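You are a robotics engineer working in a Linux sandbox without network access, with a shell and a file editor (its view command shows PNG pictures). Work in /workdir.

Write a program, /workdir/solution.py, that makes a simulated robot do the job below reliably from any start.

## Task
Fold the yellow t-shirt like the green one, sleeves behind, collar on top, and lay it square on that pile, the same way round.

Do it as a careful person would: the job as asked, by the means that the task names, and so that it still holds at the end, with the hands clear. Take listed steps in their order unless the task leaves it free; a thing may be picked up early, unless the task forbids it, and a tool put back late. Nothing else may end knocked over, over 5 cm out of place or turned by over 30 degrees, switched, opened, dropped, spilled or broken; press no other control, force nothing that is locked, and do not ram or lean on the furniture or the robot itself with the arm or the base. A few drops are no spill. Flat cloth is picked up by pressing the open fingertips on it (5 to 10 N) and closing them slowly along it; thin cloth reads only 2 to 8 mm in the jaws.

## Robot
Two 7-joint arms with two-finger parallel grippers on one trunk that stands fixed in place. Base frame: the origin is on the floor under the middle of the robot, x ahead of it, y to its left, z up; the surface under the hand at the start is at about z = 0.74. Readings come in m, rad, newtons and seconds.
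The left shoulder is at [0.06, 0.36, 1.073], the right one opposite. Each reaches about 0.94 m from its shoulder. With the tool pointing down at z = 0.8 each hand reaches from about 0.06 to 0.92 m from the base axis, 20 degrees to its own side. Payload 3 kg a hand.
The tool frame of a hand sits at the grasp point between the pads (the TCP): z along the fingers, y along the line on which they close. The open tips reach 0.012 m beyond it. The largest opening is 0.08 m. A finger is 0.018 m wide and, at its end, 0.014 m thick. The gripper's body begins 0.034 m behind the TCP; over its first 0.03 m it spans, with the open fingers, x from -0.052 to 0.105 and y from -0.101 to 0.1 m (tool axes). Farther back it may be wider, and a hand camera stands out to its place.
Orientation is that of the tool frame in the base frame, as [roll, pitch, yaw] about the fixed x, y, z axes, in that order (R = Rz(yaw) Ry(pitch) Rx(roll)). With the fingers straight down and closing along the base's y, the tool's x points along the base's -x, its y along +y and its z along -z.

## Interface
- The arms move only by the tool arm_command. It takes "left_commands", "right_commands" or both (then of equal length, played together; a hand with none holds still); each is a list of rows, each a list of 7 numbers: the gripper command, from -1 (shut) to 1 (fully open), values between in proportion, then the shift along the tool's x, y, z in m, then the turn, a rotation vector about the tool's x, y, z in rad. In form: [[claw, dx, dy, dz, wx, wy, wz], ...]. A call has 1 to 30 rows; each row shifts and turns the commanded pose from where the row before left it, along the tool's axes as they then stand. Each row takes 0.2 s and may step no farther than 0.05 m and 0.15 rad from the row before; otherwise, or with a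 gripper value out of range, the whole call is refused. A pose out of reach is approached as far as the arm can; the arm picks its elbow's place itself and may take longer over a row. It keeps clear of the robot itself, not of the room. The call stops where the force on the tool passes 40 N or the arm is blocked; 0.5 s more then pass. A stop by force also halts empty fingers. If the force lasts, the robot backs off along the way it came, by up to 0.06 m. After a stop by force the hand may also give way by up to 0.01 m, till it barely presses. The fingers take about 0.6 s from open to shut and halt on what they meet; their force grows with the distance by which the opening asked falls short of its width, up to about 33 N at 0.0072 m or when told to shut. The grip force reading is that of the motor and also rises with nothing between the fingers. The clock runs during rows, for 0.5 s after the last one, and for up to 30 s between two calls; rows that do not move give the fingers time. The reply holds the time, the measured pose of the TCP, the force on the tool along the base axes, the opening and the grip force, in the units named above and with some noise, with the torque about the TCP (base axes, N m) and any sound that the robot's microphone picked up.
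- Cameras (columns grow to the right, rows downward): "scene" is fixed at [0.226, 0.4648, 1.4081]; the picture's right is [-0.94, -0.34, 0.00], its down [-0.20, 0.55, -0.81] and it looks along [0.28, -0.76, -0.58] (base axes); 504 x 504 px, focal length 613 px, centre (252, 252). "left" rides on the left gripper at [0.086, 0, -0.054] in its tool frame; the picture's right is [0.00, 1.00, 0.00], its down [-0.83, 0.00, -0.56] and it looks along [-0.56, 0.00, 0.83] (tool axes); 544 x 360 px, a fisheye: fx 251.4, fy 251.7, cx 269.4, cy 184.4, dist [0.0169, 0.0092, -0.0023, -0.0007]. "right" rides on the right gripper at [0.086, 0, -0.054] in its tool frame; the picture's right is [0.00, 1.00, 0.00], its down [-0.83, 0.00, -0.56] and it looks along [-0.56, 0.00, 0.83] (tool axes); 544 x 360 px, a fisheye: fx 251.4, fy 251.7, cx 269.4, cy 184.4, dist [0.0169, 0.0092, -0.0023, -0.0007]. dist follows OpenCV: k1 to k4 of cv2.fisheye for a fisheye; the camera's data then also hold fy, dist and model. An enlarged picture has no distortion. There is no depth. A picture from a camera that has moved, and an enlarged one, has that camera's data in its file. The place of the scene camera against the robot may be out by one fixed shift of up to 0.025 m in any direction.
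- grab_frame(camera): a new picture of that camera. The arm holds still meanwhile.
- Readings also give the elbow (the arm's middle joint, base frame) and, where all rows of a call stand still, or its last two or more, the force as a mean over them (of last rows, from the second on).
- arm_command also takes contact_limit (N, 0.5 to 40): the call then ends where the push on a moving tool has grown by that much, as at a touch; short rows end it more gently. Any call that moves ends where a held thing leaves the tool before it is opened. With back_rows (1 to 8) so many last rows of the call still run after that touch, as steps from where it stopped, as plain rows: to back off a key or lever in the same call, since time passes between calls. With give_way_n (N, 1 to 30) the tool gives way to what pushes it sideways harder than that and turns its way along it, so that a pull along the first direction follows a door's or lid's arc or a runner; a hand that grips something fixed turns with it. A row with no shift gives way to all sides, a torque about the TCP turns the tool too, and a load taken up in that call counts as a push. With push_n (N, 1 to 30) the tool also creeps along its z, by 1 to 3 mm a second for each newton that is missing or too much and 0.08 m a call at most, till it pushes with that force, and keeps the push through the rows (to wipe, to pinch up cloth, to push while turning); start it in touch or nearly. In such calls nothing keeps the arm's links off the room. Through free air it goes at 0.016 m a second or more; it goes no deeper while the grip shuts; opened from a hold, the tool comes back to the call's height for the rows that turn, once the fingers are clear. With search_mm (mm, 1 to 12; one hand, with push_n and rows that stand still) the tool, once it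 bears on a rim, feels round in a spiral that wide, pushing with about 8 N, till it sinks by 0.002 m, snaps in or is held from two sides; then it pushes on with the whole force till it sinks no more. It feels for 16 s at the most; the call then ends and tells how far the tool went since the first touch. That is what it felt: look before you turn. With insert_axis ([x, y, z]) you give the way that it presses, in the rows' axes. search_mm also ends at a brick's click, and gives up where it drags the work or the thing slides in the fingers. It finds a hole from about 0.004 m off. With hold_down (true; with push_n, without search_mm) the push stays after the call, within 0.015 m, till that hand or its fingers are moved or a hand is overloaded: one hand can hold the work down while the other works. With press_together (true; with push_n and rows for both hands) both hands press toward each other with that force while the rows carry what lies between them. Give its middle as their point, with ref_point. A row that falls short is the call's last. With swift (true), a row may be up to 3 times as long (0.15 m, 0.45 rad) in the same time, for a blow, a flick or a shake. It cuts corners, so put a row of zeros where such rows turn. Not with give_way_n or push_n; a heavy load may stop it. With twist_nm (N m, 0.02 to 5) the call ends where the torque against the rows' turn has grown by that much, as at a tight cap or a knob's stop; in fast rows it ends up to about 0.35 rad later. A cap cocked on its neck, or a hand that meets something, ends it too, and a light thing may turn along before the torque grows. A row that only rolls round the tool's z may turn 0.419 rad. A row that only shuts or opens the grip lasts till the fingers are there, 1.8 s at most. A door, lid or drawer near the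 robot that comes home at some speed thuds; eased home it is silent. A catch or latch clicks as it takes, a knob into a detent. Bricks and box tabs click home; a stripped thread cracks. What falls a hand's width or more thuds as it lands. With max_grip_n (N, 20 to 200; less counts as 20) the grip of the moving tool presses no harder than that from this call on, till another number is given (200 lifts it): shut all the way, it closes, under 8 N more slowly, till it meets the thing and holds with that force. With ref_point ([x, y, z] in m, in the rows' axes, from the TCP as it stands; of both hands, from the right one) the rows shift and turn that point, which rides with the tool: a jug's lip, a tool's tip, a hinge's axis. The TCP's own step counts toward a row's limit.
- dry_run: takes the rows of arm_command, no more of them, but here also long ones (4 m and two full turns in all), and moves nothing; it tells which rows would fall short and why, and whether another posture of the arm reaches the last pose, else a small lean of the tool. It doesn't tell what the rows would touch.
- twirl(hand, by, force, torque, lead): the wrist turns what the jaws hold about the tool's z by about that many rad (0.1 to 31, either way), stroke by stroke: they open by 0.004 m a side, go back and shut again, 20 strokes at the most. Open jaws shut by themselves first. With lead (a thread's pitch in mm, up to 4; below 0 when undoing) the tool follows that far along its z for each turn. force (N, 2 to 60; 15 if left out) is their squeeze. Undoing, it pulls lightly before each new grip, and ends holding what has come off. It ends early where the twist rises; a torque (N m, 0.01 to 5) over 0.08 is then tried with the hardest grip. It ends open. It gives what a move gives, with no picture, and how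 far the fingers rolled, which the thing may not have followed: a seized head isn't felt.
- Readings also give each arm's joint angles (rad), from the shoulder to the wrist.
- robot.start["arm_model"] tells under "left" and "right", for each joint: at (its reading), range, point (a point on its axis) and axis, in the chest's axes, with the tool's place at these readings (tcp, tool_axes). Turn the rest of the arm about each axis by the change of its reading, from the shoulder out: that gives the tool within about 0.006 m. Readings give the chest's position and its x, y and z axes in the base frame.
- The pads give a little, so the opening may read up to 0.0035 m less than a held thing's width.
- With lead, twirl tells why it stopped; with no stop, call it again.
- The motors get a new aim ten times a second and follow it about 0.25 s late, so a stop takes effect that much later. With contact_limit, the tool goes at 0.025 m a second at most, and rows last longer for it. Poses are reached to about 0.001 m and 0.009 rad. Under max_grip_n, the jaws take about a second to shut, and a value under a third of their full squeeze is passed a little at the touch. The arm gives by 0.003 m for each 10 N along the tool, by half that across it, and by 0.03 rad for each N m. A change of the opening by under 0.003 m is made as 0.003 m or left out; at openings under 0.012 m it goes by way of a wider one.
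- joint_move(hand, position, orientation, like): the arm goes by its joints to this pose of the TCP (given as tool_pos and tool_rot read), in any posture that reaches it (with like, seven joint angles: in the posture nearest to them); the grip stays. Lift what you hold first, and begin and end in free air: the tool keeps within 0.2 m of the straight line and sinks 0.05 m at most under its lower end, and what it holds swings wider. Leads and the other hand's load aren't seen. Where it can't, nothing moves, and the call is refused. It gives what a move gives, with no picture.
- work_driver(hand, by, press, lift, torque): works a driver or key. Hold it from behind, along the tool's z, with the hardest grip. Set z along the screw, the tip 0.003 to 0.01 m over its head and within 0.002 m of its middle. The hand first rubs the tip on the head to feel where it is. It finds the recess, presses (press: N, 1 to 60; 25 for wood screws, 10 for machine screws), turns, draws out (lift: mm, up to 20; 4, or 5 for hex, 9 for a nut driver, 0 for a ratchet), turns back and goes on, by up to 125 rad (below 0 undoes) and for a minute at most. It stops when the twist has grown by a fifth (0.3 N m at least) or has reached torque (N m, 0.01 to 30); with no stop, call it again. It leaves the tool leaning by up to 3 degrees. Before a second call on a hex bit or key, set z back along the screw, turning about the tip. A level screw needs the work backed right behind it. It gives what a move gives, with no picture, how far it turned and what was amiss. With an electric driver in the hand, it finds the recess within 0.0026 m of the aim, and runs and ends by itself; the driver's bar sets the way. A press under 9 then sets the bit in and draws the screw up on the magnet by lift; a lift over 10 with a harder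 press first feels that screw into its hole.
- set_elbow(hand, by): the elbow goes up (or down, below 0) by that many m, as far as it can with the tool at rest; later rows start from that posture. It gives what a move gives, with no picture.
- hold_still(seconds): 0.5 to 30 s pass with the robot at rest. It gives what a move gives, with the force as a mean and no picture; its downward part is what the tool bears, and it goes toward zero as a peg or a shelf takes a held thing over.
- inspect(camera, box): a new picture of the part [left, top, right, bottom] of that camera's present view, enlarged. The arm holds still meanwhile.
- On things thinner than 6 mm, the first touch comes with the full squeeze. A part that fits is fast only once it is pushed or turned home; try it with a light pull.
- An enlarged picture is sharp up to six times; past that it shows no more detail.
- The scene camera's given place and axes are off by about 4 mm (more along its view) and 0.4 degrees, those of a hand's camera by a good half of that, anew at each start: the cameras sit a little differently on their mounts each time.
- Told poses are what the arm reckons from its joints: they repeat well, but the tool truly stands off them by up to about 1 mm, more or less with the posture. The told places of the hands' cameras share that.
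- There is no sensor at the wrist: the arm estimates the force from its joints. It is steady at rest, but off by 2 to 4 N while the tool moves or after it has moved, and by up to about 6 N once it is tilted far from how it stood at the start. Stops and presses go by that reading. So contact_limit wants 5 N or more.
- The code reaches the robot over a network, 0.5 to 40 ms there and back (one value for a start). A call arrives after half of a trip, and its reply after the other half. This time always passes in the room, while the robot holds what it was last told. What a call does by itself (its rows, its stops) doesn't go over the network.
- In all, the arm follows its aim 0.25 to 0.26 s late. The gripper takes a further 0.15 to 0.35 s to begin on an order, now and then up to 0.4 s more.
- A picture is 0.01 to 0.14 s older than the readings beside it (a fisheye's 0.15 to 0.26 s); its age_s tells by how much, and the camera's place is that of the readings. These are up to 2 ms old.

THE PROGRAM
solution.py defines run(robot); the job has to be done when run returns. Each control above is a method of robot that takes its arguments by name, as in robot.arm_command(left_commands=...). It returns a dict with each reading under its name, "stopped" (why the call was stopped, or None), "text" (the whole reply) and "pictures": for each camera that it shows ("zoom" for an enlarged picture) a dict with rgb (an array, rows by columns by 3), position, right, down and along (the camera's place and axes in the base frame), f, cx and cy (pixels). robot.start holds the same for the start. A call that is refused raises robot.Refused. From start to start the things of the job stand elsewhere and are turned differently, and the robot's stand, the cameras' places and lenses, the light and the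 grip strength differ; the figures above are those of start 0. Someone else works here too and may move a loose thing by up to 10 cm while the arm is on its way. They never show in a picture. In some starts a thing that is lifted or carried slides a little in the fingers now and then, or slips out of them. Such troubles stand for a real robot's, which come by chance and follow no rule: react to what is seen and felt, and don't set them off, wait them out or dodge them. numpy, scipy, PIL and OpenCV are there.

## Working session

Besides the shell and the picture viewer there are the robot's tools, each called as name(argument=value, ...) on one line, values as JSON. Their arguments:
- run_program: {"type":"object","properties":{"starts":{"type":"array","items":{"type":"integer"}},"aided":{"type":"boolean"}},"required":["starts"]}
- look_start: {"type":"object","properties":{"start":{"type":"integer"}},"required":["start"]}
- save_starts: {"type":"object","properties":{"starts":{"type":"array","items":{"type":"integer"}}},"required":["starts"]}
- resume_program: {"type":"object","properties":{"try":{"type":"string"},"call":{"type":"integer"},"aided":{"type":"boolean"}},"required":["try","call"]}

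Start 0 reads:
clock: 0.0
left_tool_pos: [0.5438, 0.1264, 1.0987]
left_tool_rot: [-3.141, 0.0, -3.14]
left_force: [0.0, 0.0, 0.0]
left_wrist_torque: [0.0, 0.0, 0.0]
left_width: 0.0801
left_grasp_force: 0.2
left_joint angles: [0.365, -0.051, 0.084, 2.056, 0.005, 1.136, 0.447]
left_elbow: [0.1187, 0.33, 1.393]
right_tool_pos: [0.6146, -0.3119, 1.0618]
right_tool_rot: [-3.142, 0.0, 3.141]
right_force: [0.0, 0.0, 0.0]
right_wrist_torque: [0.0, 0.0, 0.0]
right_width: 0.0801
right_grasp_force: 0.1
right_joint angles: [0.077, 0.035, 0.009, 2.051, 0.0, 1.056, 0.086]
right_elbow: [0.1532, -0.3519, 1.3859]
chest position: [0.0001, 0.0, 1.0731]
chest axes: [[1.0, 0.0004, 0.0], [-0.0004, 1.0, 0.0], [0.0, 0.0, 1.0]]
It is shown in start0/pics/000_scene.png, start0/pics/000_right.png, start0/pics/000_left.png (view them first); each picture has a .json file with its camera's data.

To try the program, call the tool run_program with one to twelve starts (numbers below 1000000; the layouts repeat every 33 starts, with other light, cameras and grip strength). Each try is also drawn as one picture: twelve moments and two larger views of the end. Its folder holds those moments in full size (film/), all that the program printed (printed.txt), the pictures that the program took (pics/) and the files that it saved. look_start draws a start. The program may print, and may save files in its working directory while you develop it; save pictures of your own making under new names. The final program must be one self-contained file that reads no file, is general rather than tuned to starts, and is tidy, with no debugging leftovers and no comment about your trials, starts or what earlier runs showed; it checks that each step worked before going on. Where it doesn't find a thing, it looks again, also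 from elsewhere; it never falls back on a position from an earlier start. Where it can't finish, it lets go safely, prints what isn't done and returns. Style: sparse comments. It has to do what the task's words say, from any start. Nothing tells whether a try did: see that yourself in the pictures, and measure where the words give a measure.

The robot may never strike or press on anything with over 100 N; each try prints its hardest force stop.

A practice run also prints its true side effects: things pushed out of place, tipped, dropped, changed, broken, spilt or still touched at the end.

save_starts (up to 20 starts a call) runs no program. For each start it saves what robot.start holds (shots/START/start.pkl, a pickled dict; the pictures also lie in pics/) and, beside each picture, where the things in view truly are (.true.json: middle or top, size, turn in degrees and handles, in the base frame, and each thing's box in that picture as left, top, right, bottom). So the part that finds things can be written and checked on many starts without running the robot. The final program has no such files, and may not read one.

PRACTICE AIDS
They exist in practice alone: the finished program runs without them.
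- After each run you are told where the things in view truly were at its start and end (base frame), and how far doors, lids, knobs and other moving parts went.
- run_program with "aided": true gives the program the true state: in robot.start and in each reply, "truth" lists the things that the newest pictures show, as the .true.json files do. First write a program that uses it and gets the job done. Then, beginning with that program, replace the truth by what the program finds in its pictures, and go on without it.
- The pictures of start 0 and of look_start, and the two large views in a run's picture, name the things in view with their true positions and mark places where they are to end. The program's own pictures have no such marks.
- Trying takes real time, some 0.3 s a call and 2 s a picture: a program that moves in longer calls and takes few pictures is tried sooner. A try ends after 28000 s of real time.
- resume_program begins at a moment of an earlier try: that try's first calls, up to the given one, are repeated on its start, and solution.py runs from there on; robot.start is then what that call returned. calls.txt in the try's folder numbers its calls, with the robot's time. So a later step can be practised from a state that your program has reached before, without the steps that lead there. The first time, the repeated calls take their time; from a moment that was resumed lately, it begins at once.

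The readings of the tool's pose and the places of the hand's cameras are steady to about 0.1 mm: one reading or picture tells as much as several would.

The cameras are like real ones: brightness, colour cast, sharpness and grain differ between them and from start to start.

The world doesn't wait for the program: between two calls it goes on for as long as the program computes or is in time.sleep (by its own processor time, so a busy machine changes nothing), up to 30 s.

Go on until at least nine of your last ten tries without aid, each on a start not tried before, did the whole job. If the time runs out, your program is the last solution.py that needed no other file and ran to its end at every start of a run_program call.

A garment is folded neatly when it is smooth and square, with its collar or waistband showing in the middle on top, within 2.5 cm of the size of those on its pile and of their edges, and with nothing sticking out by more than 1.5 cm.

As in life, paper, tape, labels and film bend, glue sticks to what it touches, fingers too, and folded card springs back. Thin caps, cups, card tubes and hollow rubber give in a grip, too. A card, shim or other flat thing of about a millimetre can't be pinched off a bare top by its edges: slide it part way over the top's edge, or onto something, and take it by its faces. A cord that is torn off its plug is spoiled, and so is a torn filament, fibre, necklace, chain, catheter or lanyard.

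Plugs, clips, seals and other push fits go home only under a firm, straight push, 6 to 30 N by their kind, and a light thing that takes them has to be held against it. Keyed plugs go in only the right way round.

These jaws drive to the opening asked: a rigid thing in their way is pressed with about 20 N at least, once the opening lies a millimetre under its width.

```bash
cd /workdir; ls -laR . | head -50; cat start0/pics/*.json; nproc; free -g; python3 -c "import cv2, scipy, numpy; print(cv2.__version__, scipy.__version__, numpy.__version__)"; pip list 2>/dev/null
```

```text
.:
total 16
drwxr-xr-x  4 agent agent 4096 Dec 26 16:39 .
drwxr-xr-x 22 root  root  4096 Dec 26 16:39 ..
drwxr-xr-x  2 agent agent 4096 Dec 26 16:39 pics
drwxr-xr-x  3 agent agent 4096 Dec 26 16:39 start0

./pics:
total 8
drwxr-xr-x 2 agent agent 4096 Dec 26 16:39 .
drwxr-xr-x 4 agent agent 4096 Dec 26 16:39 ..

./start0:
total 12
drwxr-xr-x 3 agent agent 4096 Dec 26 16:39 .
drwxr-xr-x 4 agent agent 4096 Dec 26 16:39 ..
drwxr-xr-x 2 agent agent 4096 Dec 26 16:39 pics

./start0/pics:
total 780
drwxr-xr-x 2 agent agent   4096 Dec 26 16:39 .
drwxr-xr-x 3 agent agent   4096 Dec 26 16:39 ..
-rw-r--r-- 1 agent agent    267 Jan  1  1970 000_left.json
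-rw-r--r-- 1 agent agent 252502 Jan  1  1970 000_left.png
-rw-r--r-- 1 agent agent    270 Jan  1  1970 000_right.json
-rw-r--r-- 1 agent agent 222150 Jan  1  1970 000_right.png
-rw-r--r-- 1 agent agent    197 Jan  1  1970 000_scene.json
-rw-r--r-- 1 agent agent 297950 Jan  1  1970 000_scene.png
{"position": [0.459, 0.126, 1.1531], "right": [0.0012, 1.0, 0.0012], "down": [0.8271, -0.0016, 0.562], "along": [0.562, 0.0004, -0.8271], "f": 251.4, "cx": 269.4, "cy": 184.4, "fy": 251.7, "dist": [0.0169, 0.0092, -0.0023, -0.0007], "model": "fisheye", "age_s": 0.18}{"position": [0.5289, -0.3111, 1.1176], "right": [0.001, 1.0, 0.0009], "down": [0.827, -0.0013, 0.5621], "along": [0.5621, 0.0002, -0.827], "f": 251.4, "cx": 269.4, "cy": 184.4, "fy": 251.7, "dist": [0.0169, 0.0092, -0.0023, -0.0007], "model": "fisheye", "age_s": 0.224}{"position": [0.226, 0.4648, 1.4081], "right": [-0.939, -0.3439, 0.0], "down": [-0.2009, 0.5485, -0.8117], "along": [0.2792, -0.7621, -0.5841], "f": 612.7, "cx": 252.0, "cy": 252.0, "age_s": 0.023}2
               total        used        free      shared  buff/cache   available
Mem:               3           0           3           0           0           3
Swap:              0           0           0
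4.12.0 1.16.1 2.3.5
```

View /workdir/start0/pics/000_scene.png

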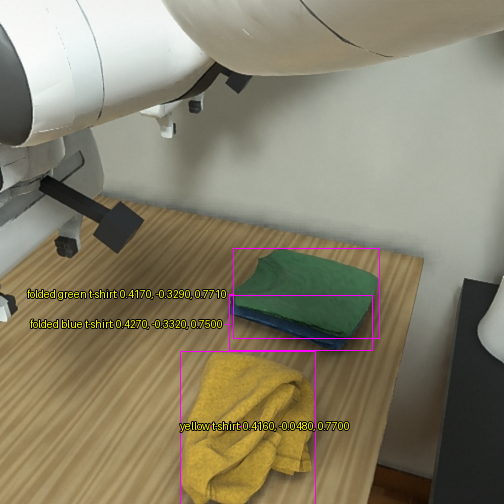

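View /workdir/start0/pics/000_right.png

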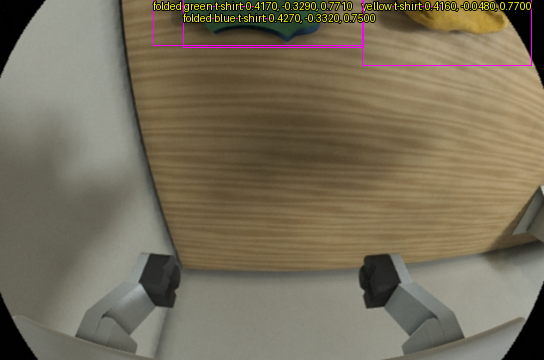

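View /workdir/start0/pics/000_left.png

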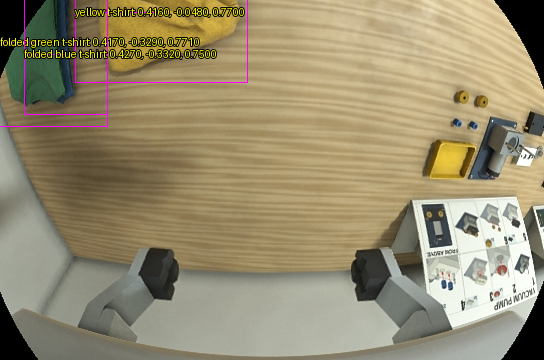

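save_starts(starts=[0,1,2,3,4,5,6,7,8,9,10,11,12,13,14,15,16,17,18,19])

```text
shots/0: start.pkl, pics/000_scene.true.json, pics/000_right.true.json, pics/000_left.true.json
shots/1: start.pkl, pics/000_scene.true.json, pics/000_right.true.json, pics/000_left.true.json
shots/2: start.pkl, pics/000_scene.true.json, pics/000_right.true.json, pics/000_left.true.json
shots/3: start.pkl, pics/000_scene.true.json, pics/000_right.true.json, pics/000_left.true.json
shots/4: start.pkl, pics/000_scene.true.json, pics/000_right.true.json, pics/000_left.true.json
shots/5: start.pkl, pics/000_scene.true.json, pics/000_right.true.json, pics/000_left.true.json
shots/6: start.pkl, pics/000_scene.true.json, pics/000_right.true.json, pics/000_left.true.json
shots/7: start.pkl, pics/000_scene.true.json, pics/000_right.true.json, pics/000_left.true.json
shots/8: start.pkl, pics/000_scene.true.json, pics/000_right.true.json, pics/000_left.true.json
shots/9: start.pkl, pics/000_scene.true.json, pics/000_right.true.json, pics/000_left.true.json
shots/10: start.pkl, pics/000_scene.true.json, pics/000_right.true.json, pics/000_left.true.json
shots/11: start.pkl, pics/000_scene.true.json, pics/000_right.true.json, pics/000_left.true.json
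shots/12: start.pkl, pics/000_scene.true.json, pics/000_right.true.json, pics/000_left.true.json
shots/13: start.pkl, pics/000_scene.true.json, pics/000_right.true.json, pics/000_left.true.json
shots/14: start.pkl, pics/000_scene.true.json, pics/000_right.true.json, pics/000_left.true.json
shots/15: start.pkl, pics/000_scene.true.json, pics/000_right.true.json, pics/000_left.true.json
shots/16: start.pkl, pics/000_scene.true.json, pics/000_right.true.json, pics/000_left.true.json
shots/17: start.pkl, pics/000_scene.true.json, pics/000_right.true.json, pics/000_left.true.json
shots/18: start.pkl, pics/000_scene.true.json, pics/000_right.true.json, pics/000_left.true.json
shots/19: start.pkl, pics/000_scene.true.json, pics/000_right.true.json, pics/000_left.true.json
```

save_starts(starts=[20,21,22,23,24,25,26,27,28,29,30,31,32,33,34,66])

```text
shots/20: start.pkl, pics/000_scene.true.json, pics/000_right.true.json, pics/000_left.true.json
shots/21: start.pkl, pics/000_scene.true.json, pics/000_right.true.json, pics/000_left.true.json
shots/22: start.pkl, pics/000_scene.true.json, pics/000_right.true.json, pics/000_left.true.json
shots/23: start.pkl, pics/000_scene.true.json, pics/000_right.true.json, pics/000_left.true.json
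shots/24: start.pkl, pics/000_scene.true.json, pics/000_right.true.json, pics/000_left.true.json
shots/25: start.pkl, pics/000_scene.true.json, pics/000_right.true.json, pics/000_left.true.json
shots/26: start.pkl, pics/000_scene.true.json, pics/000_right.true.json, pics/000_left.true.json
shots/27: start.pkl, pics/000_scene.true.json, pics/000_right.true.json, pics/000_left.true.json
shots/28: start.pkl, pics/000_scene.true.json, pics/000_right.true.json, pics/000_left.true.json
shots/29: start.pkl, pics/000_scene.true.json, pics/000_right.true.json, pics/000_left.true.json
shots/30: start.pkl, pics/000_scene.true.json, pics/000_right.true.json, pics/000_left.true.json
shots/31: start.pkl, pics/000_scene.true.json, pics/000_right.true.json, pics/000_left.true.json
shots/32: start.pkl, pics/000_scene.true.json, pics/000_right.true.json, pics/000_left.true.json
shots/33: start.pkl, pics/000_scene.true.json, pics/000_right.true.json, pics/000_left.true.json
shots/34: start.pkl, pics/000_scene.true.json, pics/000_right.true.json, pics/000_left.true.json
shots/66: start.pkl, pics/000_scene.true.json, pics/000_right.true.json, pics/000_left.true.json
```

```bash
cd /workdir; cat shots/0/pics/000_scene.true.json; echo; cat shots/0/pics/000_left.true.json; echo; python3 -c "
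import pickle
d=pickle.load(open('shots/0/start.pkl','rb'))
for k,v in d.items():
    if k=='pictures':
        for c,p in v.items(): print(c,{a:(b if a!='rgb' else b.shape) for a,b in p.items()})
    else: print(k,v)
"
mkdir -p dev; cat > dev/mont.py <<'E'
import cv2,sys,numpy as np
def mont(ims,cols,w=None,labels=None):
    if w is None: w=ims[0].shape[1]
    h=int(ims[0].shape[0]*w/ims[0].shape[1])
    out=[]
    for i,im in enumerate(ims):
        im=cv2.resize(im,(w,h),interpolation=cv2.INTER_AREA)
        if labels: cv2.putText(im,str(labels[i]),(4,16),0,0.5,(0,0,255),2)
        out.append(im)
    while len(out)%cols: out.append(np.zeros_like(out[0]))
    return np.vstack([np.hstack(out[i:i+cols]) for i in range(0,len(out),cols)])
if __name__=='__main__':
    o,cols,w=sys.argv[1],int(sys.argv[2]),int(sys.argv[3])
    fs=sys.argv[4:]
    cv2.imwrite(o,mont([cv2.imread(f) for f in fs],cols,w,[f[-24:] for f in fs]))
E
python3 dev/mont.py dev/m1.png 6 330 $(for i in $(seq 0 17); do echo shots/$i/pics/000_scene.png; done)
python3 dev/mont.py dev/m2.png 6 330 $(for i in $(seq 18 34) 66; do echo shots/$i/pics/000_scene.png; done)
```

```text
{"time_s": 0.0, "things": [{"name": "yellow t-shirt", "centre": [0.416, -0.048, 0.77], "corners": [[0.314, -0.01, 0.742], [0.35, -0.122, 0.775], [0.492, -0.112, 0.79], [0.455, 0.075, 0.758]], "top_z": 0.818, "own_corners": [[0.382, -0.034, 0.741], [0.395, 0.023, 0.742], [0.374, -0.013, 0.763], [0.45, -0.05, 0.741]], "lies_open": 0.21, "neck": [0.454, 0.013, 0.743], "box": [180, 351, 315, 504]}, {"name": "folded green t-shirt", "centre": [0.417, -0.329, 0.771], "size": [0.189, 0.229, 0.021], "yaw": -96.0, "tilt": 0, "foot_top_z": [0.761, 0.782], "box": [233, 248, 379, 338]}, {"name": "folded blue t-shirt", "centre": [0.427, -0.332, 0.75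], "size": [0.189, 0.229, 0.021], "yaw": -99.0, "tilt": 0, "foot_top_z": [0.738, 0.762], "box": [229, 295, 372, 350]}]}
{"time_s": 0.0, "things": [{"name": "yellow t-shirt", "centre": [0.416, -0.048, 0.77], "corners": [[0.314, -0.01, 0.742], [0.35, -0.122, 0.775], [0.492, -0.112, 0.79], [0.455, 0.075, 0.758]], "top_z": 0.818, "own_corners": [[0.382, -0.034, 0.741], [0.395, 0.023, 0.742], [0.374, -0.013, 0.763], [0.45, -0.05, 0.741]], "lies_open": 0.21, "neck": [0.454, 0.013, 0.743], "box": [75, -55, 247, 82]}, {"name": "folded green t-shirt", "centre": [0.417, -0.329, 0.771], "size": [0.189, 0.229, 0.021], "yaw": -96.0, "tilt": 0, "foot_top_z": [0.761, 0.782], "box": [-21, -41, 107, 126]}, {"name": "folded blue t-shirt", "centre": [0.427, -0.332, 0.75], "size": [0.189, 0.229, 0.021], "yaw": -99.0, "tilt": 0, "foot_top_z": [0.738, 0.762], "box": [24, -25, 107, 114]}]}
stopped None
text clock: 0.0
left_tool_pos: [0.5438, 0.1264, 1.0987]
left_tool_rot: [-3.141, 0.0, -3.14]
left_force: [0.0, 0.0, 0.0]
left_wrist_torque: [0.0, 0.0, 0.0]
left_width: 0.0801
left_grasp_force: 0.2
left_joint angles: [0.365, -0.051, 0.084, 2.056, 0.005, 1.136, 0.447]
left_elbow: [0.1187, 0.33, 1.393]
right_tool_pos: [0.6146, -0.3119, 1.0618]
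right_tool_rot: [-3.142, 0.0, 3.141]
right_force: [0.0, 0.0, 0.0]
right_wrist_torque: [0.0, 0.0, 0.0]
right_width: 0.0801
right_grasp_force: 0.1
right_joint angles: [0.077, 0.035, 0.009, 2.051, 0.0, 1.056, 0.086]
right_elbow: [0.1532, -0.3519, 1.3859]
chest position: [0.0001, 0.0, 1.0731]
chest axes: [[1.0, 0.0004, 0.0], [-0.0004, 1.0, 0.0], [0.0, 0.0, 1.0]]
clock 0.0
left_tool_pos [0.5438, 0.1264, 1.0987]
left_tool_rot [-3.141, 0.0, -3.14]
left_force [0.0, 0.0, 0.0]
left_wrist_torque [0.0, 0.0, 0.0]
left_width 0.0801
left_grasp_force 0.2
left_joint angles [0.365, -0.051, 0.084, 2.056, 0.005, 1.136, 0.447]
left_elbow [0.1187, 0.33, 1.393]
right_tool_pos [0.6146, -0.3119, 1.0618]
right_tool_rot [-3.142, 0.0, 3.141]
right_force [0.0, 0.0, 0.0]
right_wrist_torque [0.0, 0.0, 0.0]
right_width 0.0801
right_grasp_force 0.1
right_joint angles [0.077, 0.035, 0.009, 2.051, 0.0, 1.056, 0.086]
right_elbow [0.1532, -0.3519, 1.3859]
chest position [0.0001, 0.0, 1.0731]
chest axes [[1.0, 0.0004, 0.0], [-0.0004, 1.0, 0.0], [0.0, 0.0, 1.0]]
scene {'position': array([0.226 , 0.4648, 1.4081]), 'right': array([-0.939 , -0.3439,  0.    ]), 'down': array([-0.2009,  0.5485, -0.8117]), 'along': array([ 0.2792, -0.7621, -0.5841]), 'f': 612.7, 'cx': 252.0, 'cy': 252.0, 'age_s': 0.023, 'rgb': (504, 504, 3)}
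right {'position': array([ 0.5289, -0.3111,  1.1176]), 'right': array([1.e-03, 1.e+00, 9.e-04]), 'down': array([ 0.827 , -0.0013,  0.5621]), 'along': array([ 5.621e-01,  2.000e-04, -8.270e-01]), 'f': 251.4, 'cx': 269.4, 'cy': 184.4, 'fy': 251.7, 'dist': array([ 0.0169,  0.0092, -0.0023, -0.0007]), 'model': 'fisheye', 'age_s': 0.224, 'rgb': (360, 544, 3)}
left {'position': array([0.459 , 0.126 , 1.1531]), 'right': array([0.0012, 1.    , 0.0012]), 'down': array([ 0.8271, -0.0016,  0.562 ]), 'along': array([ 5.620e-01,  4.000e-04, -8.271e-01]), 'f': 251.4, 'cx': 269.4, 'cy': 184.4, 'fy': 251.7, 'dist': array([ 0.0169,  0.0092, -0.0023, -0.0007]), 'model': 'fisheye', 'age_s': 0.18, 'rgb': (360, 544, 3)}
arm_model {'left': {'at': [0.36425, -0.05044, 0.08447, 2.056, 0.00471, 1.13621, 0.44698], 'range': [[-2.86234, 2.86234], [-1.72788, 1.72788], [-2.86234, 2.86234], [0.10472, 3.03687], [-2.86234, 2.86234], [-0.57596, 3.12414], [-3.64774, 2.07694]], 'point': [[0.06, 0.36, 0.0], [0.06, 0.36, 0.0], [0.0451, 0.3657, 0.3156], [0.1193, 0.3299, 0.3197], [0.4646, 0.1642, 0.2328], [0.4646, 0.1642, 0.2328], [0.544, 0.1262, 0.1258]], 'axis': [[0.0, 0.0, -1.0], [0.3562, 0.9344, 0.0], [0.0472, -0.018, -0.9987], [0.4336, 0.9011, 0.0043], [-0.818, 0.3916, 0.4213], [0.4318, 0.902, 0.0], [0.0002, -0.0001, 1.0]], 'slides': [False, False, False, False, False, False, False], 'tcp': [0.544, 0.1262, 0.0258], 'tool_axes': [[-1.0, -0.0005, 0.0002], [-0.0005, 1.0, 0.0001], [-0.0002, 0.0001, -1.0]]}, 'right': {'at': [0.07679, 0.03491, 0.0096, 2.05024, -0.00052, 1.0561, 0.08622], 'range': [[-2.86234, 2.86234], [-1.72788, 1.72788], [-2.86234, 2.86234], [0.10472, 3.03687], [-2.86234, 2.86234], [-0.57596, 3.12414], [-3.64774, 2.07694]], 'point': [[0.06, -0.36, 0.0], [0.06, -0.36, 0.0], [0.071, -0.3592, 0.3158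], [0.1531, -0.352, 0.3129], [0.5266, -0.3197, 0.1959], [0.5266, -0.3197, 0.1959], [0.6144, -0.3121, 0.0889]], 'axis': [[0.0, 0.0, 1.0], [-0.0768, 0.9971, 0.0], [0.0348, 0.0027, 0.9994], [-0.0863, 0.9963, 0.0003], [0.8674, 0.0753, -0.4919], [-0.0866, 0.9962, -0.0002], [0.0004, -0.0002, -1.0]], 'slides': [False, False, False, False, False, False, False], 'tcp': [0.6144, -0.3121, -0.0111], 'tool_axes': [[-1.0, -0.0004, -0.0004], [-0.0004, 1.0, -0.0002], [0.0004, -0.0002, -1.0]]}}
```

View /workdir/dev/m1.png

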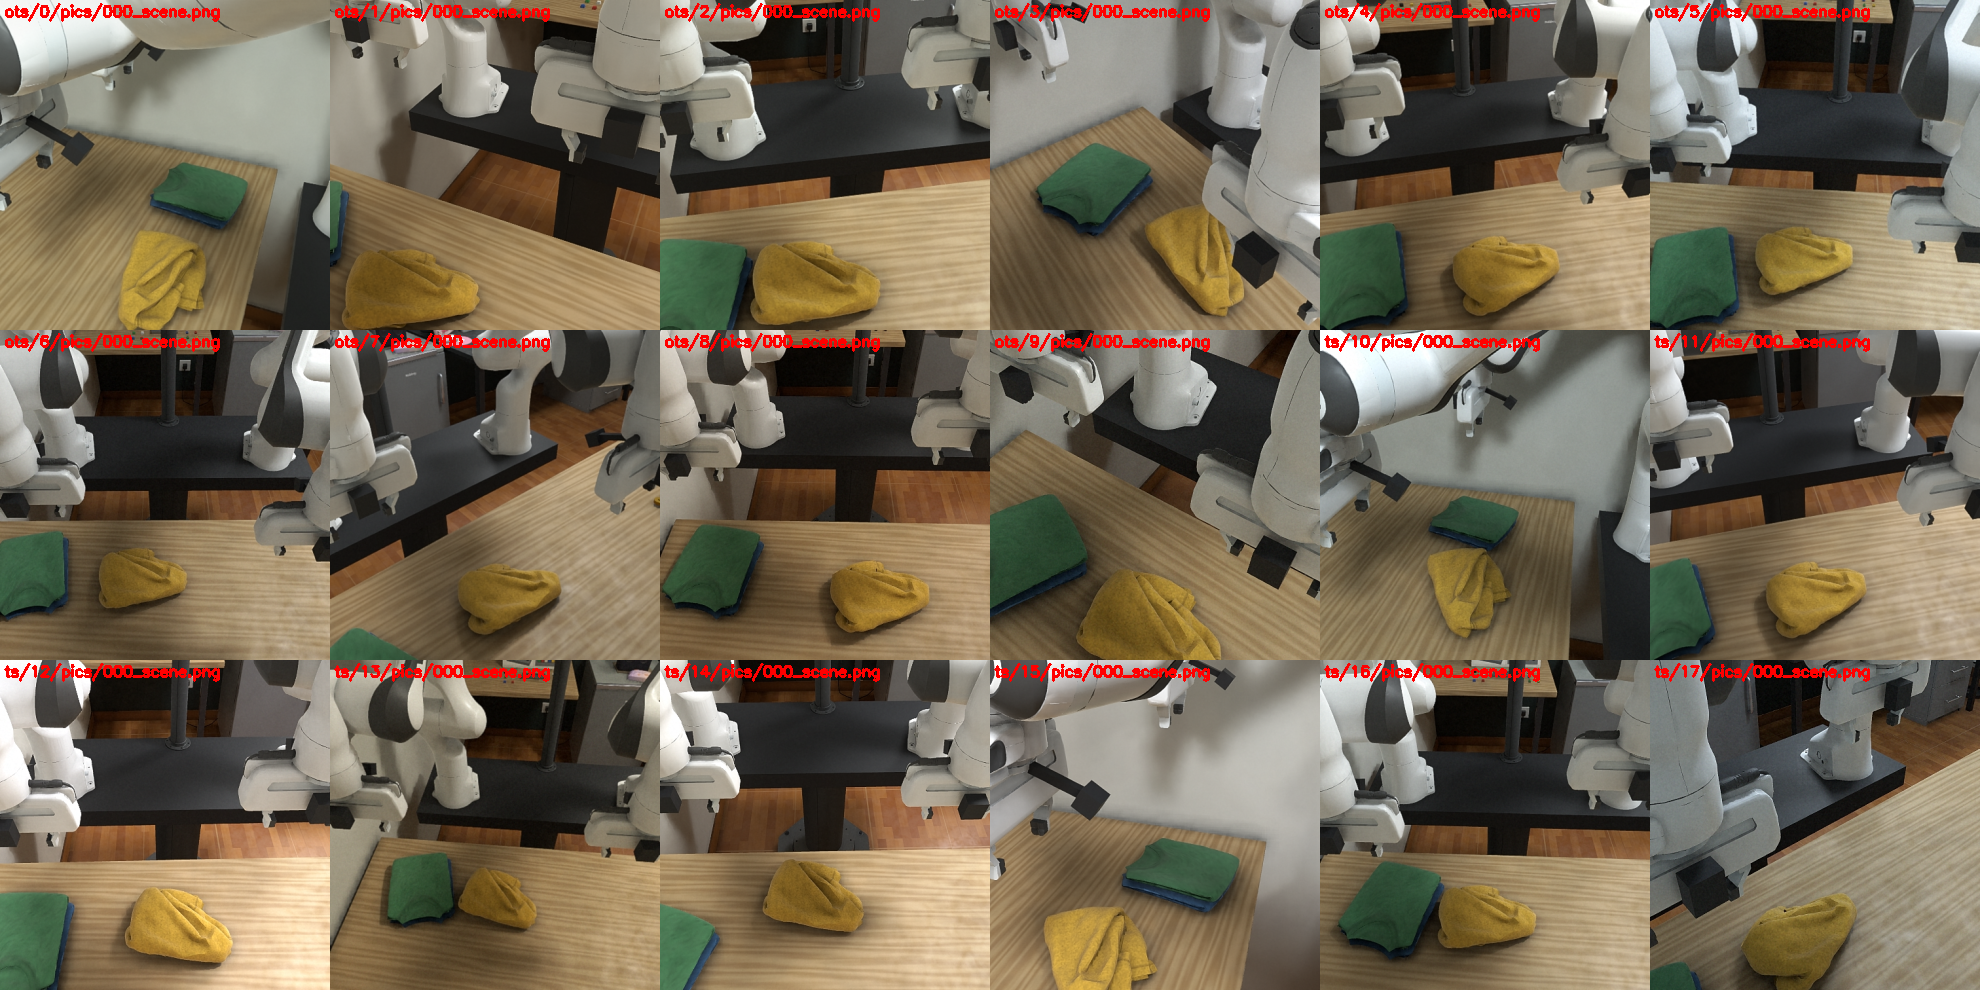

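View /workdir/dev/m2.png

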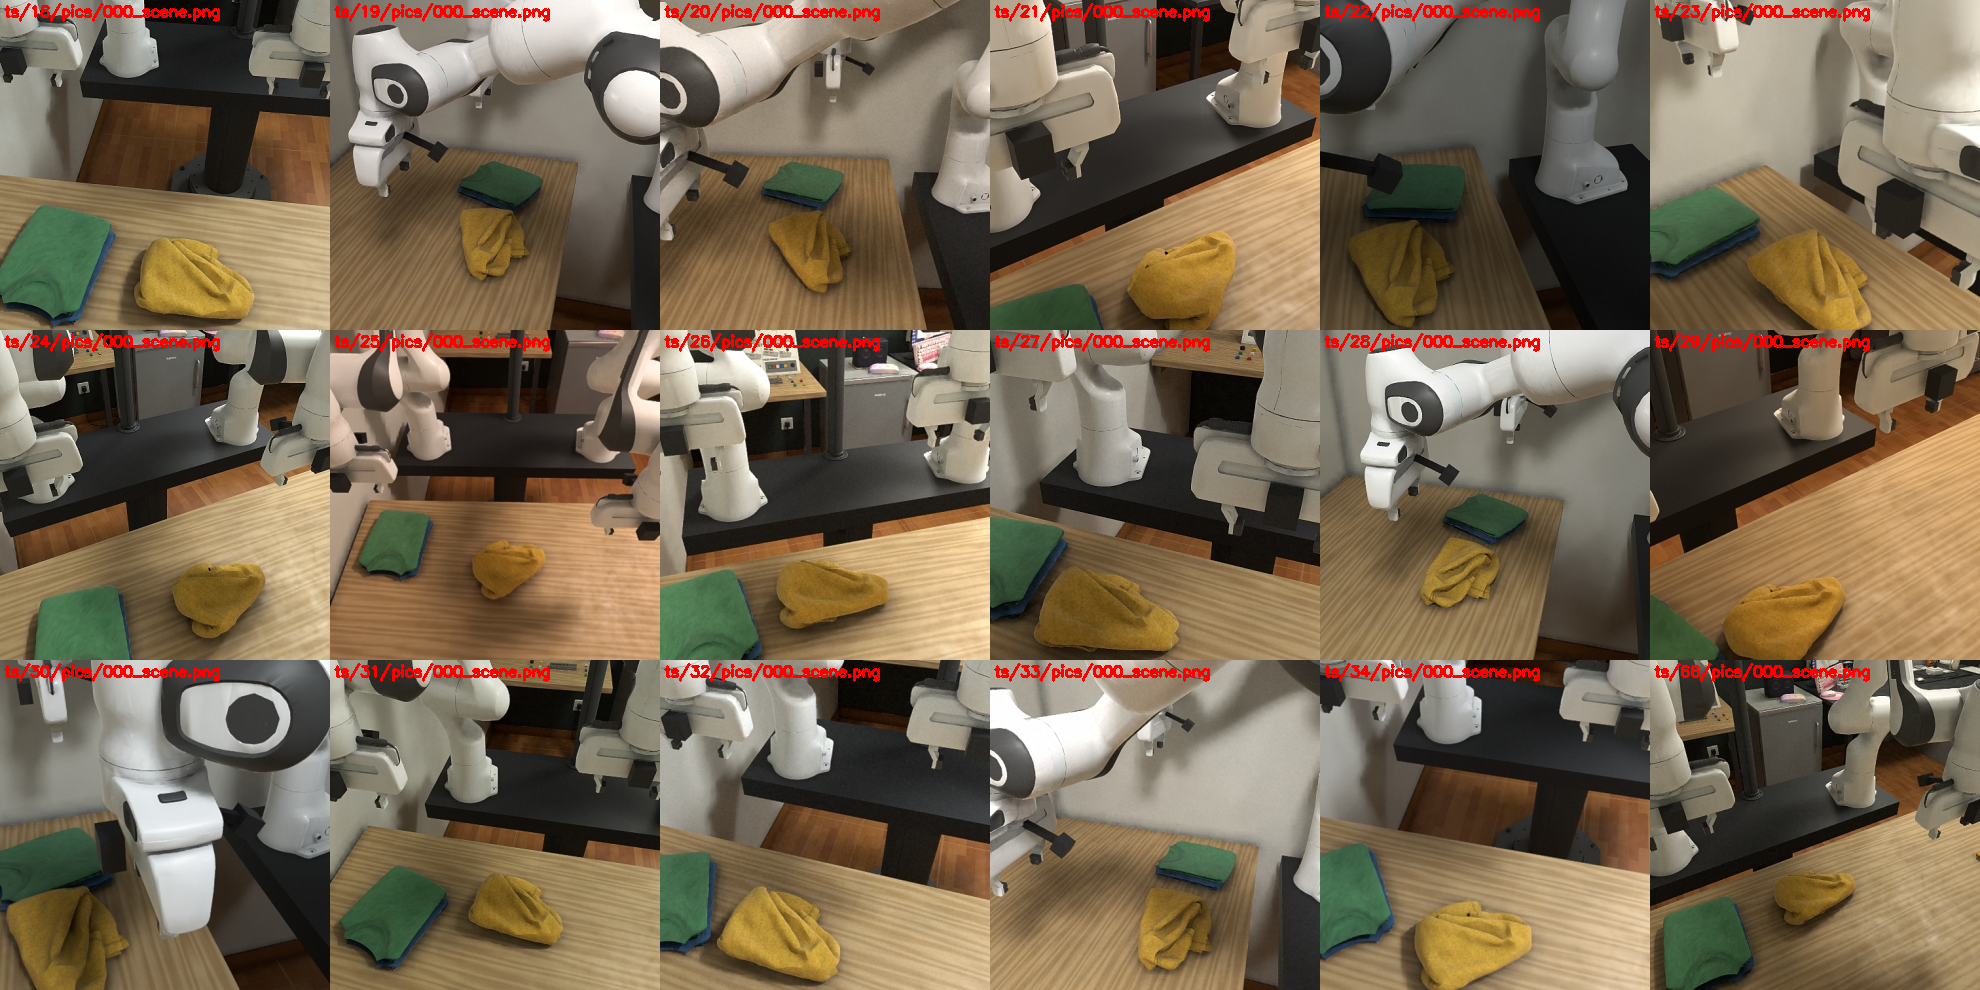

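```bash
cd /workdir; python3 -c "
import json,pickle,numpy as np
for i in list(range(35))+[66]:
    T={}
    for c in ['scene','left','right']:
        for t in json.load(open(f'shots/{i}/pics/000_{c}.true.json'))['things']: T[t['name']]=t
    d=pickle.load(open(f'shots/{i}/start.pkl','rb'))
    y=T['yellow t-shirt']; g=T.get('folded green t-shirt',{}); b=T.get('folded blue t-shirt',{})
    c=np.array(y['centre'])
    print(i,y['centre'],y['top_z'],y['lies_open'],'own',np.round((np.array(y['own_corners'])-c)*1000).astype(int).tolist(),'neck',np.round((np.array(y['neck'])-c)*1000).astype(int), 'G',g.get('centre'),g.get('yaw'),g.get('size'), b.get('foot_top_z'),[k for k in T if 'shirt' not in k])
for i in range(33):
    d=pickle.load(open(f'shots/{i}/start.pkl','rb'))
    p=d['pictures']
    print(i,d['left_tool_pos'],d['right_tool_pos'],d['chest position'],p['scene']['position'],p['scene']['f'],p['left']['f'],p['left']['rgb'].shape,p['right']['f'])
"
python3 dev/mont.py dev/m1.png 4 480 $(for i in $(seq 1 16); do echo shots/$i/pics/000_left.png; done)
```

```text
0 [0.416, -0.048, 0.77] 0.818 0.21 own [[-34, 14, -29], [-21, 71, -28], [-42, 35, -7], [34, -2, -29]] neck [ 38  61 -27] G [0.417, -0.329, 0.771] -96.0 [0.189, 0.229, 0.021] [0.738, 0.762] []
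1 [0.687, -0.162, 0.77] 0.818 0.21 own [[-36, -4, -29], [-52, 52, -28], [-53, 11, -7], [31, 14, -29]] neck [  4  72 -27] G [0.641, -0.439, 0.771] -56.0 [0.189, 0.229, 0.021] [0.738, 0.762] []
2 [0.502, -0.221, 0.77] 0.818 0.21 own [[-32, 18, -29], [-12, 73, -28], [-37, 40, -7], [33, -6, -29]] neck [ 45  56 -27] G [0.493, -0.422, 0.771] -106.0 [0.189, 0.229, 0.021] [0.738, 0.762] []
3 [0.455, -0.058, 0.77] 0.818 0.21 own [[-30, 21, -29], [-4, 74, -28], [-33, 44, -7], [33, -9, -29]] neck [ 51  52 -27] G [0.517, -0.325, 0.771] -71.0 [0.189, 0.229, 0.021] [0.738, 0.762] []
4 [0.592, -0.043, 0.77] 0.818 0.21 own [[-36, 7, -29], [-34, 66, -28], [-48, 26, -7], [34, 5, -29]] neck [ 25  68 -27] G [0.534, -0.328, 0.771] -87.0 [0.189, 0.229, 0.021] [0.738, 0.762] []
5 [0.526, -0.092, 0.77] 0.818 0.21 own [[-37, 3, -29], [-42, 61, -28], [-51, 21, -7], [33, 9, -29]] neck [ 17  70 -27] G [0.575, -0.316, 0.771] -74.0 [0.189, 0.229, 0.021] [0.738, 0.762] []
6 [0.543, -0.094, 0.77] 0.818 0.21 own [[-35, 11, -29], [-27, 69, -28], [-45, 31, -7], [34, 1, -29]] neck [ 32  65 -27] G [0.519, -0.364, 0.771] -79.0 [0.189, 0.229, 0.021] [0.738, 0.762] ['scrap tray']
7 [0.542, -0.11, 0.77] 0.818 0.21 own [[-29, 23, -29], [0, 74, -28], [-31, 46, -7], [32, -11, -29]] neck [ 53  49 -27] G [0.539, -0.424, 0.771] -71.0 [0.189, 0.229, 0.021] [0.738, 0.762] []
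8 [0.669, -0.003, 0.77] 0.818 0.21 own [[-36, 6, -29], [-36, 65, -28], [-49, 25, -7], [34, 6, -29]] neck [ 23  68 -27] G [0.599, -0.378, 0.771] -101.0 [0.189, 0.229, 0.021] [0.738, 0.762] []
9 [0.53, -0.094, 0.77] 0.818 0.21 own [[-35, 10, -29], [-28, 69, -28], [-45, 31, -7], [35, 2, -29]] neck [ 31  65 -27] G [0.543, -0.357, 0.771] -117.0 [0.189, 0.229, 0.021] [0.738, 0.762] []
10 [0.477, -0.075, 0.77] 0.818 0.21 own [[-36, 0, -29], [-46, 57, -28], [-52, 16, -7], [33, 11, -29]] neck [ 12  71 -27] G [0.52, -0.327, 0.771] -104.0 [0.189, 0.229, 0.021] [0.738, 0.762] []
11 [0.589, -0.033, 0.77] 0.818 0.21 own [[-36, 8, -29], [-34, 66, -28], [-48, 27, -7], [34, 5, -29]] neck [ 26  68 -27] G [0.544, -0.348, 0.771] -79.0 [0.189, 0.229, 0.021] [0.738, 0.762] []
12 [0.532, -0.053, 0.77] 0.818 0.21 own [[-28, 24, -29], [2, 74, -28], [-29, 47, -7], [32, -12, -29]] neck [ 55  47 -27] G [0.557, -0.366, 0.771] -93.0 [0.189, 0.229, 0.021] [0.738, 0.762] []
13 [0.497, -0.17, 0.77] 0.818 0.21 own [[-27, 25, -29], [5, 74, -28], [-27, 47, -7], [32, -13, -29]] neck [ 56  45 -27] G [0.481, -0.387, 0.771] -76.0 [0.189, 0.229, 0.021] [0.738, 0.762] []
14 [0.574, -0.051, 0.77] 0.818 0.21 own [[-27, 25, -29], [5, 74, -28], [-27, 47, -7], [31, -14, -29]] neck [ 56  45 -27] G [0.712, -0.358, 0.771] -112.0 [0.189, 0.229, 0.021] [0.738, 0.762] []
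15 [0.584, -0.032, 0.77] 0.818 0.21 own [[-37, -3, -29], [-52, 54, -28], [-54, 12, -7], [31, 15, -29]] neck [  5  72 -27] G [0.504, -0.317, 0.771] -99.0 [0.189, 0.229, 0.021] [0.738, 0.762] []
16 [0.552, -0.093, 0.77] 0.818 0.21 own [[-35, 11, -29], [-27, 69, -28], [-45, 32, -7], [34, 1, -29]] neck [ 32  64 -27] G [0.522, -0.296, 0.771] -105.0 [0.189, 0.229, 0.021] [0.738, 0.762] []
17 [0.454, -0.143, 0.77] 0.818 0.21 own [[-36, 6, -29], [-36, 65, -28], [-49, 25, -7], [34, 5, -29]] neck [ 24  68 -27] G [0.446, -0.42, 0.771] -106.0 [0.189, 0.229, 0.021] [0.738, 0.762] []
18 [0.766, -0.124, 0.77] 0.818 0.21 own [[-32, 18, -29], [-12, 73, -28], [-37, 40, -7], [33, -6, -29]] neck [ 45  57 -27] G [0.75, -0.384, 0.771] -100.0 [0.189, 0.229, 0.021] [0.738, 0.762] []
19 [0.527, -0.055, 0.77] 0.818 0.21 own [[-36, 6, -29], [-35, 65, -28], [-49, 25, -7], [33, 5, -29]] neck [ 24  67 -27] G [0.558, -0.306, 0.771] -111.0 [0.189, 0.229, 0.021] [0.738, 0.762] []
20 [0.484, -0.091, 0.77] 0.818 0.21 own [[-36, -2, -29], [-49, 55, -28], [-53, 13, -7], [32, 13, -29]] neck [  8  71 -27] G [0.525, -0.369, 0.771] -110.0 [0.189, 0.229, 0.021] [0.738, 0.762] ['scrap tray']
21 [0.439, -0.151, 0.77] 0.818 0.21 own [[-36, -2, -29], [-49, 56, -28], [-53, 14, -7], [32, 13, -29]] neck [  8  72 -27] G [0.438, -0.402, 0.771] -104.0 [0.189, 0.229, 0.021] [0.738, 0.762] []
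22 [0.479, -0.147, 0.77] 0.818 0.21 own [[-36, 8, -29], [-32, 67, -28], [-47, 28, -7], [34, 4, -29]] neck [ 27  67 -27] G [0.421, -0.379, 0.771] -107.0 [0.189, 0.229, 0.021] [0.738, 0.762] []
23 [0.493, -0.126, 0.77] 0.818 0.21 own [[-33, 17, -29], [-16, 73, -28], [-39, 38, -7], [34, -4, -29]] neck [ 42  59 -27] G [0.567, -0.385, 0.771] -88.0 [0.189, 0.229, 0.021] [0.738, 0.762] []
24 [0.617, -0.076, 0.77] 0.818 0.21 own [[-36, 7, -29], [-34, 66, -28], [-48, 27, -7], [34, 5, -29]] neck [ 25  68 -27] G [0.59, -0.374, 0.771] -103.0 [0.189, 0.229, 0.021] [0.738, 0.762] []
25 [0.604, -0.041, 0.77] 0.818 0.21 own [[-37, -3, -29], [-51, 54, -28], [-54, 12, -7], [31, 14, -29]] neck [  5  72 -27] G [0.519, -0.384, 0.771] -96.0 [0.189, 0.229, 0.021] [0.738, 0.762] ['scrap tray']
26 [0.449, -0.204, 0.77] 0.818 0.21 own [[-34, 15, -29], [-17, 72, -28], [-40, 37, -7], [34, -4, -29]] neck [ 40  59 -27] G [0.456, -0.441, 0.771] -83.0 [0.189, 0.229, 0.021] [0.738, 0.762] []
27 [0.506, -0.166, 0.77] 0.818 0.21 own [[-36, 8, -29], [-33, 66, -28], [-47, 27, -7], [34, 4, -29]] neck [ 26  67 -27] G [0.452, -0.389, 0.771] -85.0 [0.189, 0.229, 0.021] [0.738, 0.762] []
28 [0.607, -0.063, 0.77] 0.818 0.21 own [[-29, 23, -28], [0, 74, -28], [-31, 46, -7], [32, -11, -29]] neck [ 53  49 -27] G [0.613, -0.334, 0.771] -114.0 [0.189, 0.229, 0.021] [0.738, 0.762] []
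29 [0.565, -0.107, 0.77] 0.818 0.21 own [[-36, 8, -29], [-33, 67, -28], [-47, 28, -7], [34, 4, -29]] neck [ 27  67 -27] G [0.487, -0.323, 0.771] -78.0 [0.189, 0.229, 0.021] [0.738, 0.762] []
30 [0.585, -0.168, 0.77] 0.818 0.21 own [[-35, 11, -29], [-27, 69, -28], [-45, 32, -7], [34, 1, -29]] neck [ 32  64 -27] G [0.592, -0.365, 0.771] -73.0 [0.189, 0.229, 0.021] [0.738, 0.762] []
31 [0.501, -0.149, 0.77] 0.818 0.21 own [[-30, 21, -29], [-4, 74, -28], [-33, 44, -7], [33, -9, -29]] neck [ 51  52 -27] G [0.563, -0.419, 0.771] -109.0 [0.189, 0.229, 0.021] [0.738, 0.762] []
32 [0.599, -0.217, 0.77] 0.818 0.21 own [[-31, 19, -29], [-10, 73, -28], [-36, 41, -7], [34, -7, -29]] neck [ 47  55 -27] G [0.589, -0.455, 0.771] -67.0 [0.189, 0.229, 0.021] [0.738, 0.762] []
33 [0.416, -0.048, 0.77] 0.818 0.21 own [[-34, 14, -29], [-21, 71, -28], [-42, 35, -7], [34, -2, -29]] neck [ 38  61 -27] G [0.417, -0.329, 0.771] -96.0 [0.189, 0.229, 0.021] [0.738, 0.762] ['scrap tray']
34 [0.687, -0.162, 0.77] 0.818 0.21 own [[-36, -4, -29], [-52, 52, -28], [-53, 11, -7], [31, 14, -29]] neck [  4  72 -27] G [0.641, -0.439, 0.771] -56.0 [0.189, 0.229, 0.021] [0.738, 0.762] []
66 [0.416, -0.048, 0.77] 0.818 0.21 own [[-34, 14, -29], [-21, 71, -28], [-42, 35, -7], [34, -2, -29]] neck [ 38  61 -27] G [0.417, -0.329, 0.771] -96.0 [0.189, 0.229, 0.021] [0.738, 0.762] ['scrap tray']
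0 [0.5438, 0.1264, 1.0987] [0.6146, -0.3119, 1.0618] [0.0001, 0.0, 1.0731] [0.226  0.4648 1.4081] 612.7 251.4 (360, 544, 3) 251.4
1 [0.6367, 0.1424, 1.1049] [0.4513, -0.3216, 1.0607] [-0.0001, 0.0001, 1.0731] [1.0381 0.1811 1.3943] 692.4 251.4 (360, 544, 3) 251.4
2 [0.4082, 0.0419, 1.0615] [0.3731, -0.3673, 1.0125] [0.0001, 0.0, 1.0729] [ 0.8686 -0.2373  1.386 ] 606.6 251.4 (360, 544, 3) 251.4
3 [0.5734, 0.1805, 1.0545] [0.5806, -0.3609, 1.0649] [-0.0002, 0.0001, 1.073] [0.8277 0.3183 1.4387] 692.4 251.4 (360, 544, 3) 251.4
4 [0.6205, 0.1376, 1.0013] [0.4895, -0.2772, 1.0834] [-0.0, 0.0001, 1.0731] [ 0.9612 -0.1569  1.4138] 543.9 251.4 (360, 544, 3) 251.4
5 [0.6544, 0.1589, 1.0495] [0.5012, -0.3014, 1.0246] [-0.0001, 0.0, 1.073] [ 0.9571 -0.02    1.4939] 555.3 251.4 (360, 544, 3) 251.4
6 [0.6222, 0.2334, 1.0306] [0.5552, -0.2553, 1.0574] [0.0, -0.0001, 1.0732] [ 0.9322 -0.0105  1.5016] 490.5 251.4 (360, 544, 3) 251.4
7 [0.6881, 0.0512, 1.0445] [0.4396, -0.3209, 1.0328] [0.0002, 0.0, 1.0729] [ 0.9227 -0.4534  1.4158] 579.2 251.4 (360, 544, 3) 251.4
8 [0.5748, 0.1345, 1.0993] [0.5382, -0.3706, 1.0137] [0.0001, 0.0, 1.0729] [ 1.0242 -0.0848  1.4734] 518.7 251.4 (360, 544, 3) 251.4
9 [0.4822, 0.0538, 1.0262] [0.4106, -0.341, 1.0091] [0.0003, 0.0001, 1.0729] [0.7582 0.0869 1.4371] 692.4 251.4 (360, 544, 3) 251.4
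10 [0.5987, 0.1154, 1.0415] [0.5255, -0.3779, 1.0276] [0.0, -0.0, 1.0728] [0.2967 0.5121 1.3272] 553.6 251.4 (360, 544, 3) 251.4
11 [0.6586, 0.188, 1.0611] [0.4566, -0.2355, 1.0637] [0.0002, 0.0, 1.073] [ 0.9712 -0.1139  1.4688] 537.4 251.4 (360, 544, 3) 251.4
12 [0.5167, 0.1399, 1.0805] [0.4985, -0.2986, 1.0219] [-0.0001, 0.0, 1.073] [ 0.8901 -0.0821  1.4635] 540.6 251.4 (360, 544, 3) 251.4
13 [0.5257, 0.1131, 1.0582] [0.5357, -0.4287, 1.1025] [0.0001, -0.0, 1.073] [ 0.8947 -0.1276  1.5268] 449.2 251.4 (360, 544, 3) 251.4
14 [0.541, 0.2162, 1.0217] [0.5343, -0.2467, 1.0421] [0.0001, -0.0, 1.073] [ 0.9229 -0.0296  1.4887] 541.7 251.4 (360, 544, 3) 251.4
15 [0.5931, 0.1083, 1.0562] [0.5323, -0.3211, 1.1005] [0.0, -0.0001, 1.0728] [0.315  0.4871 1.3058] 690.0 251.4 (360, 544, 3) 251.4
16 [0.5243, 0.1514, 1.094] [0.5776, -0.3091, 1.0189] [-0.0001, -0.0, 1.0729] [ 0.9582 -0.0611  1.4306] 505.1 251.4 (360, 544, 3) 251.4
17 [0.4066, 0.0532, 1.0907] [0.5423, -0.3455, 1.0691] [-0.0, -0.0001, 1.0729] [ 0.8373 -0.4474  1.3948] 692.4 251.4 (360, 544, 3) 251.4
18 [0.482, 0.0567, 1.018] [0.5356, -0.4354, 1.0409] [0.0, 0.0001, 1.073] [ 1.0942 -0.1178  1.4801] 608.7 251.4 (360, 544, 3) 251.4
19 [0.6638, 0.1421, 1.0477] [0.6096, -0.321, 1.0372] [-0.0001, 0.0001, 1.073] [0.3004 0.8263 1.5003] 692.4 251.4 (360, 544, 3) 251.4
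20 [0.6499, 0.1296, 1.0167] [0.4366, -0.41, 1.0386] [0.0002, 0.0, 1.0729] [0.4187 0.5451 1.3191] 536.4 251.4 (360, 544, 3) 251.4
21 [0.4093, 0.0318, 1.101] [0.4631, -0.3794, 1.1015] [0.0001, -0.0, 1.0731] [ 0.8276 -0.4579  1.3748] 692.4 251.4 (360, 544, 3) 251.4
22 [0.5612, 0.1293, 1.0783] [0.4935, -0.4017, 1.0028] [-0.0001, 0.0001, 1.0729] [0.4585 0.5028 1.367 ] 692.4 251.4 (360, 544, 3) 251.4
23 [0.5605, 0.1243, 1.0167] [0.5149, -0.3759, 1.0803] [-0.0001, -0.0001, 1.0728] [0.8724 0.3162 1.2875] 692.4 251.4 (360, 544, 3) 251.4
24 [0.5578, 0.1335, 1.0044] [0.4566, -0.3835, 1.0552] [0.0, 0.0001, 1.0729] [ 0.9259 -0.3481  1.4263] 506.0 251.4 (360, 544, 3) 251.4
25 [0.6186, 0.2354, 1.0184] [0.5489, -0.383, 1.0693] [-0.0001, -0.0001, 1.073] [ 0.9462 -0.0632  1.5529] 425.0 251.4 (360, 544, 3) 251.4
26 [0.4055, 0.0613, 1.0505] [0.3805, -0.4117, 1.0462] [0.0, -0.0, 1.073] [ 0.9335 -0.3332  1.3154] 558.7 251.4 (360, 544, 3) 251.4
27 [0.5151, 0.0859, 1.008] [0.4712, -0.2875, 1.1023] [0.0, -0.0002, 1.0729] [0.9358 0.0784 1.3059] 680.4 251.4 (360, 544, 3) 251.4
28 [0.6581, 0.1254, 1.0636] [0.5259, -0.3021, 1.057] [-0.0001, -0.0002, 1.073] [0.3222 0.8163 1.473 ] 692.4 251.4 (360, 544, 3) 251.4
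29 [0.5807, 0.1287, 1.0974] [0.4957, -0.3373, 1.0059] [0.0, 0.0001, 1.0731] [ 0.9539 -0.3362  1.4093] 692.4 251.4 (360, 544, 3) 251.4
30 [0.4829, 0.0488, 1.0154] [0.542, -0.4189, 1.0324] [-0.0001, -0.0001, 1.0731] [0.5741 0.3904 1.3066] 692.4 251.4 (360, 544, 3) 251.4
31 [0.4083, 0.0451, 1.0929] [0.5264, -0.4267, 1.0954] [-0.0, 0.0, 1.0729] [ 0.9061 -0.1074  1.4626] 499.0 251.4 (360, 544, 3) 251.4
32 [0.4072, 0.0557, 1.0696] [0.447, -0.3877, 1.0457] [0.0001, -0.0, 1.0731] [ 9.4520e-01 -1.3000e-03  1.4214e+00] 615.4 251.4 (360, 544, 3) 251.4
```

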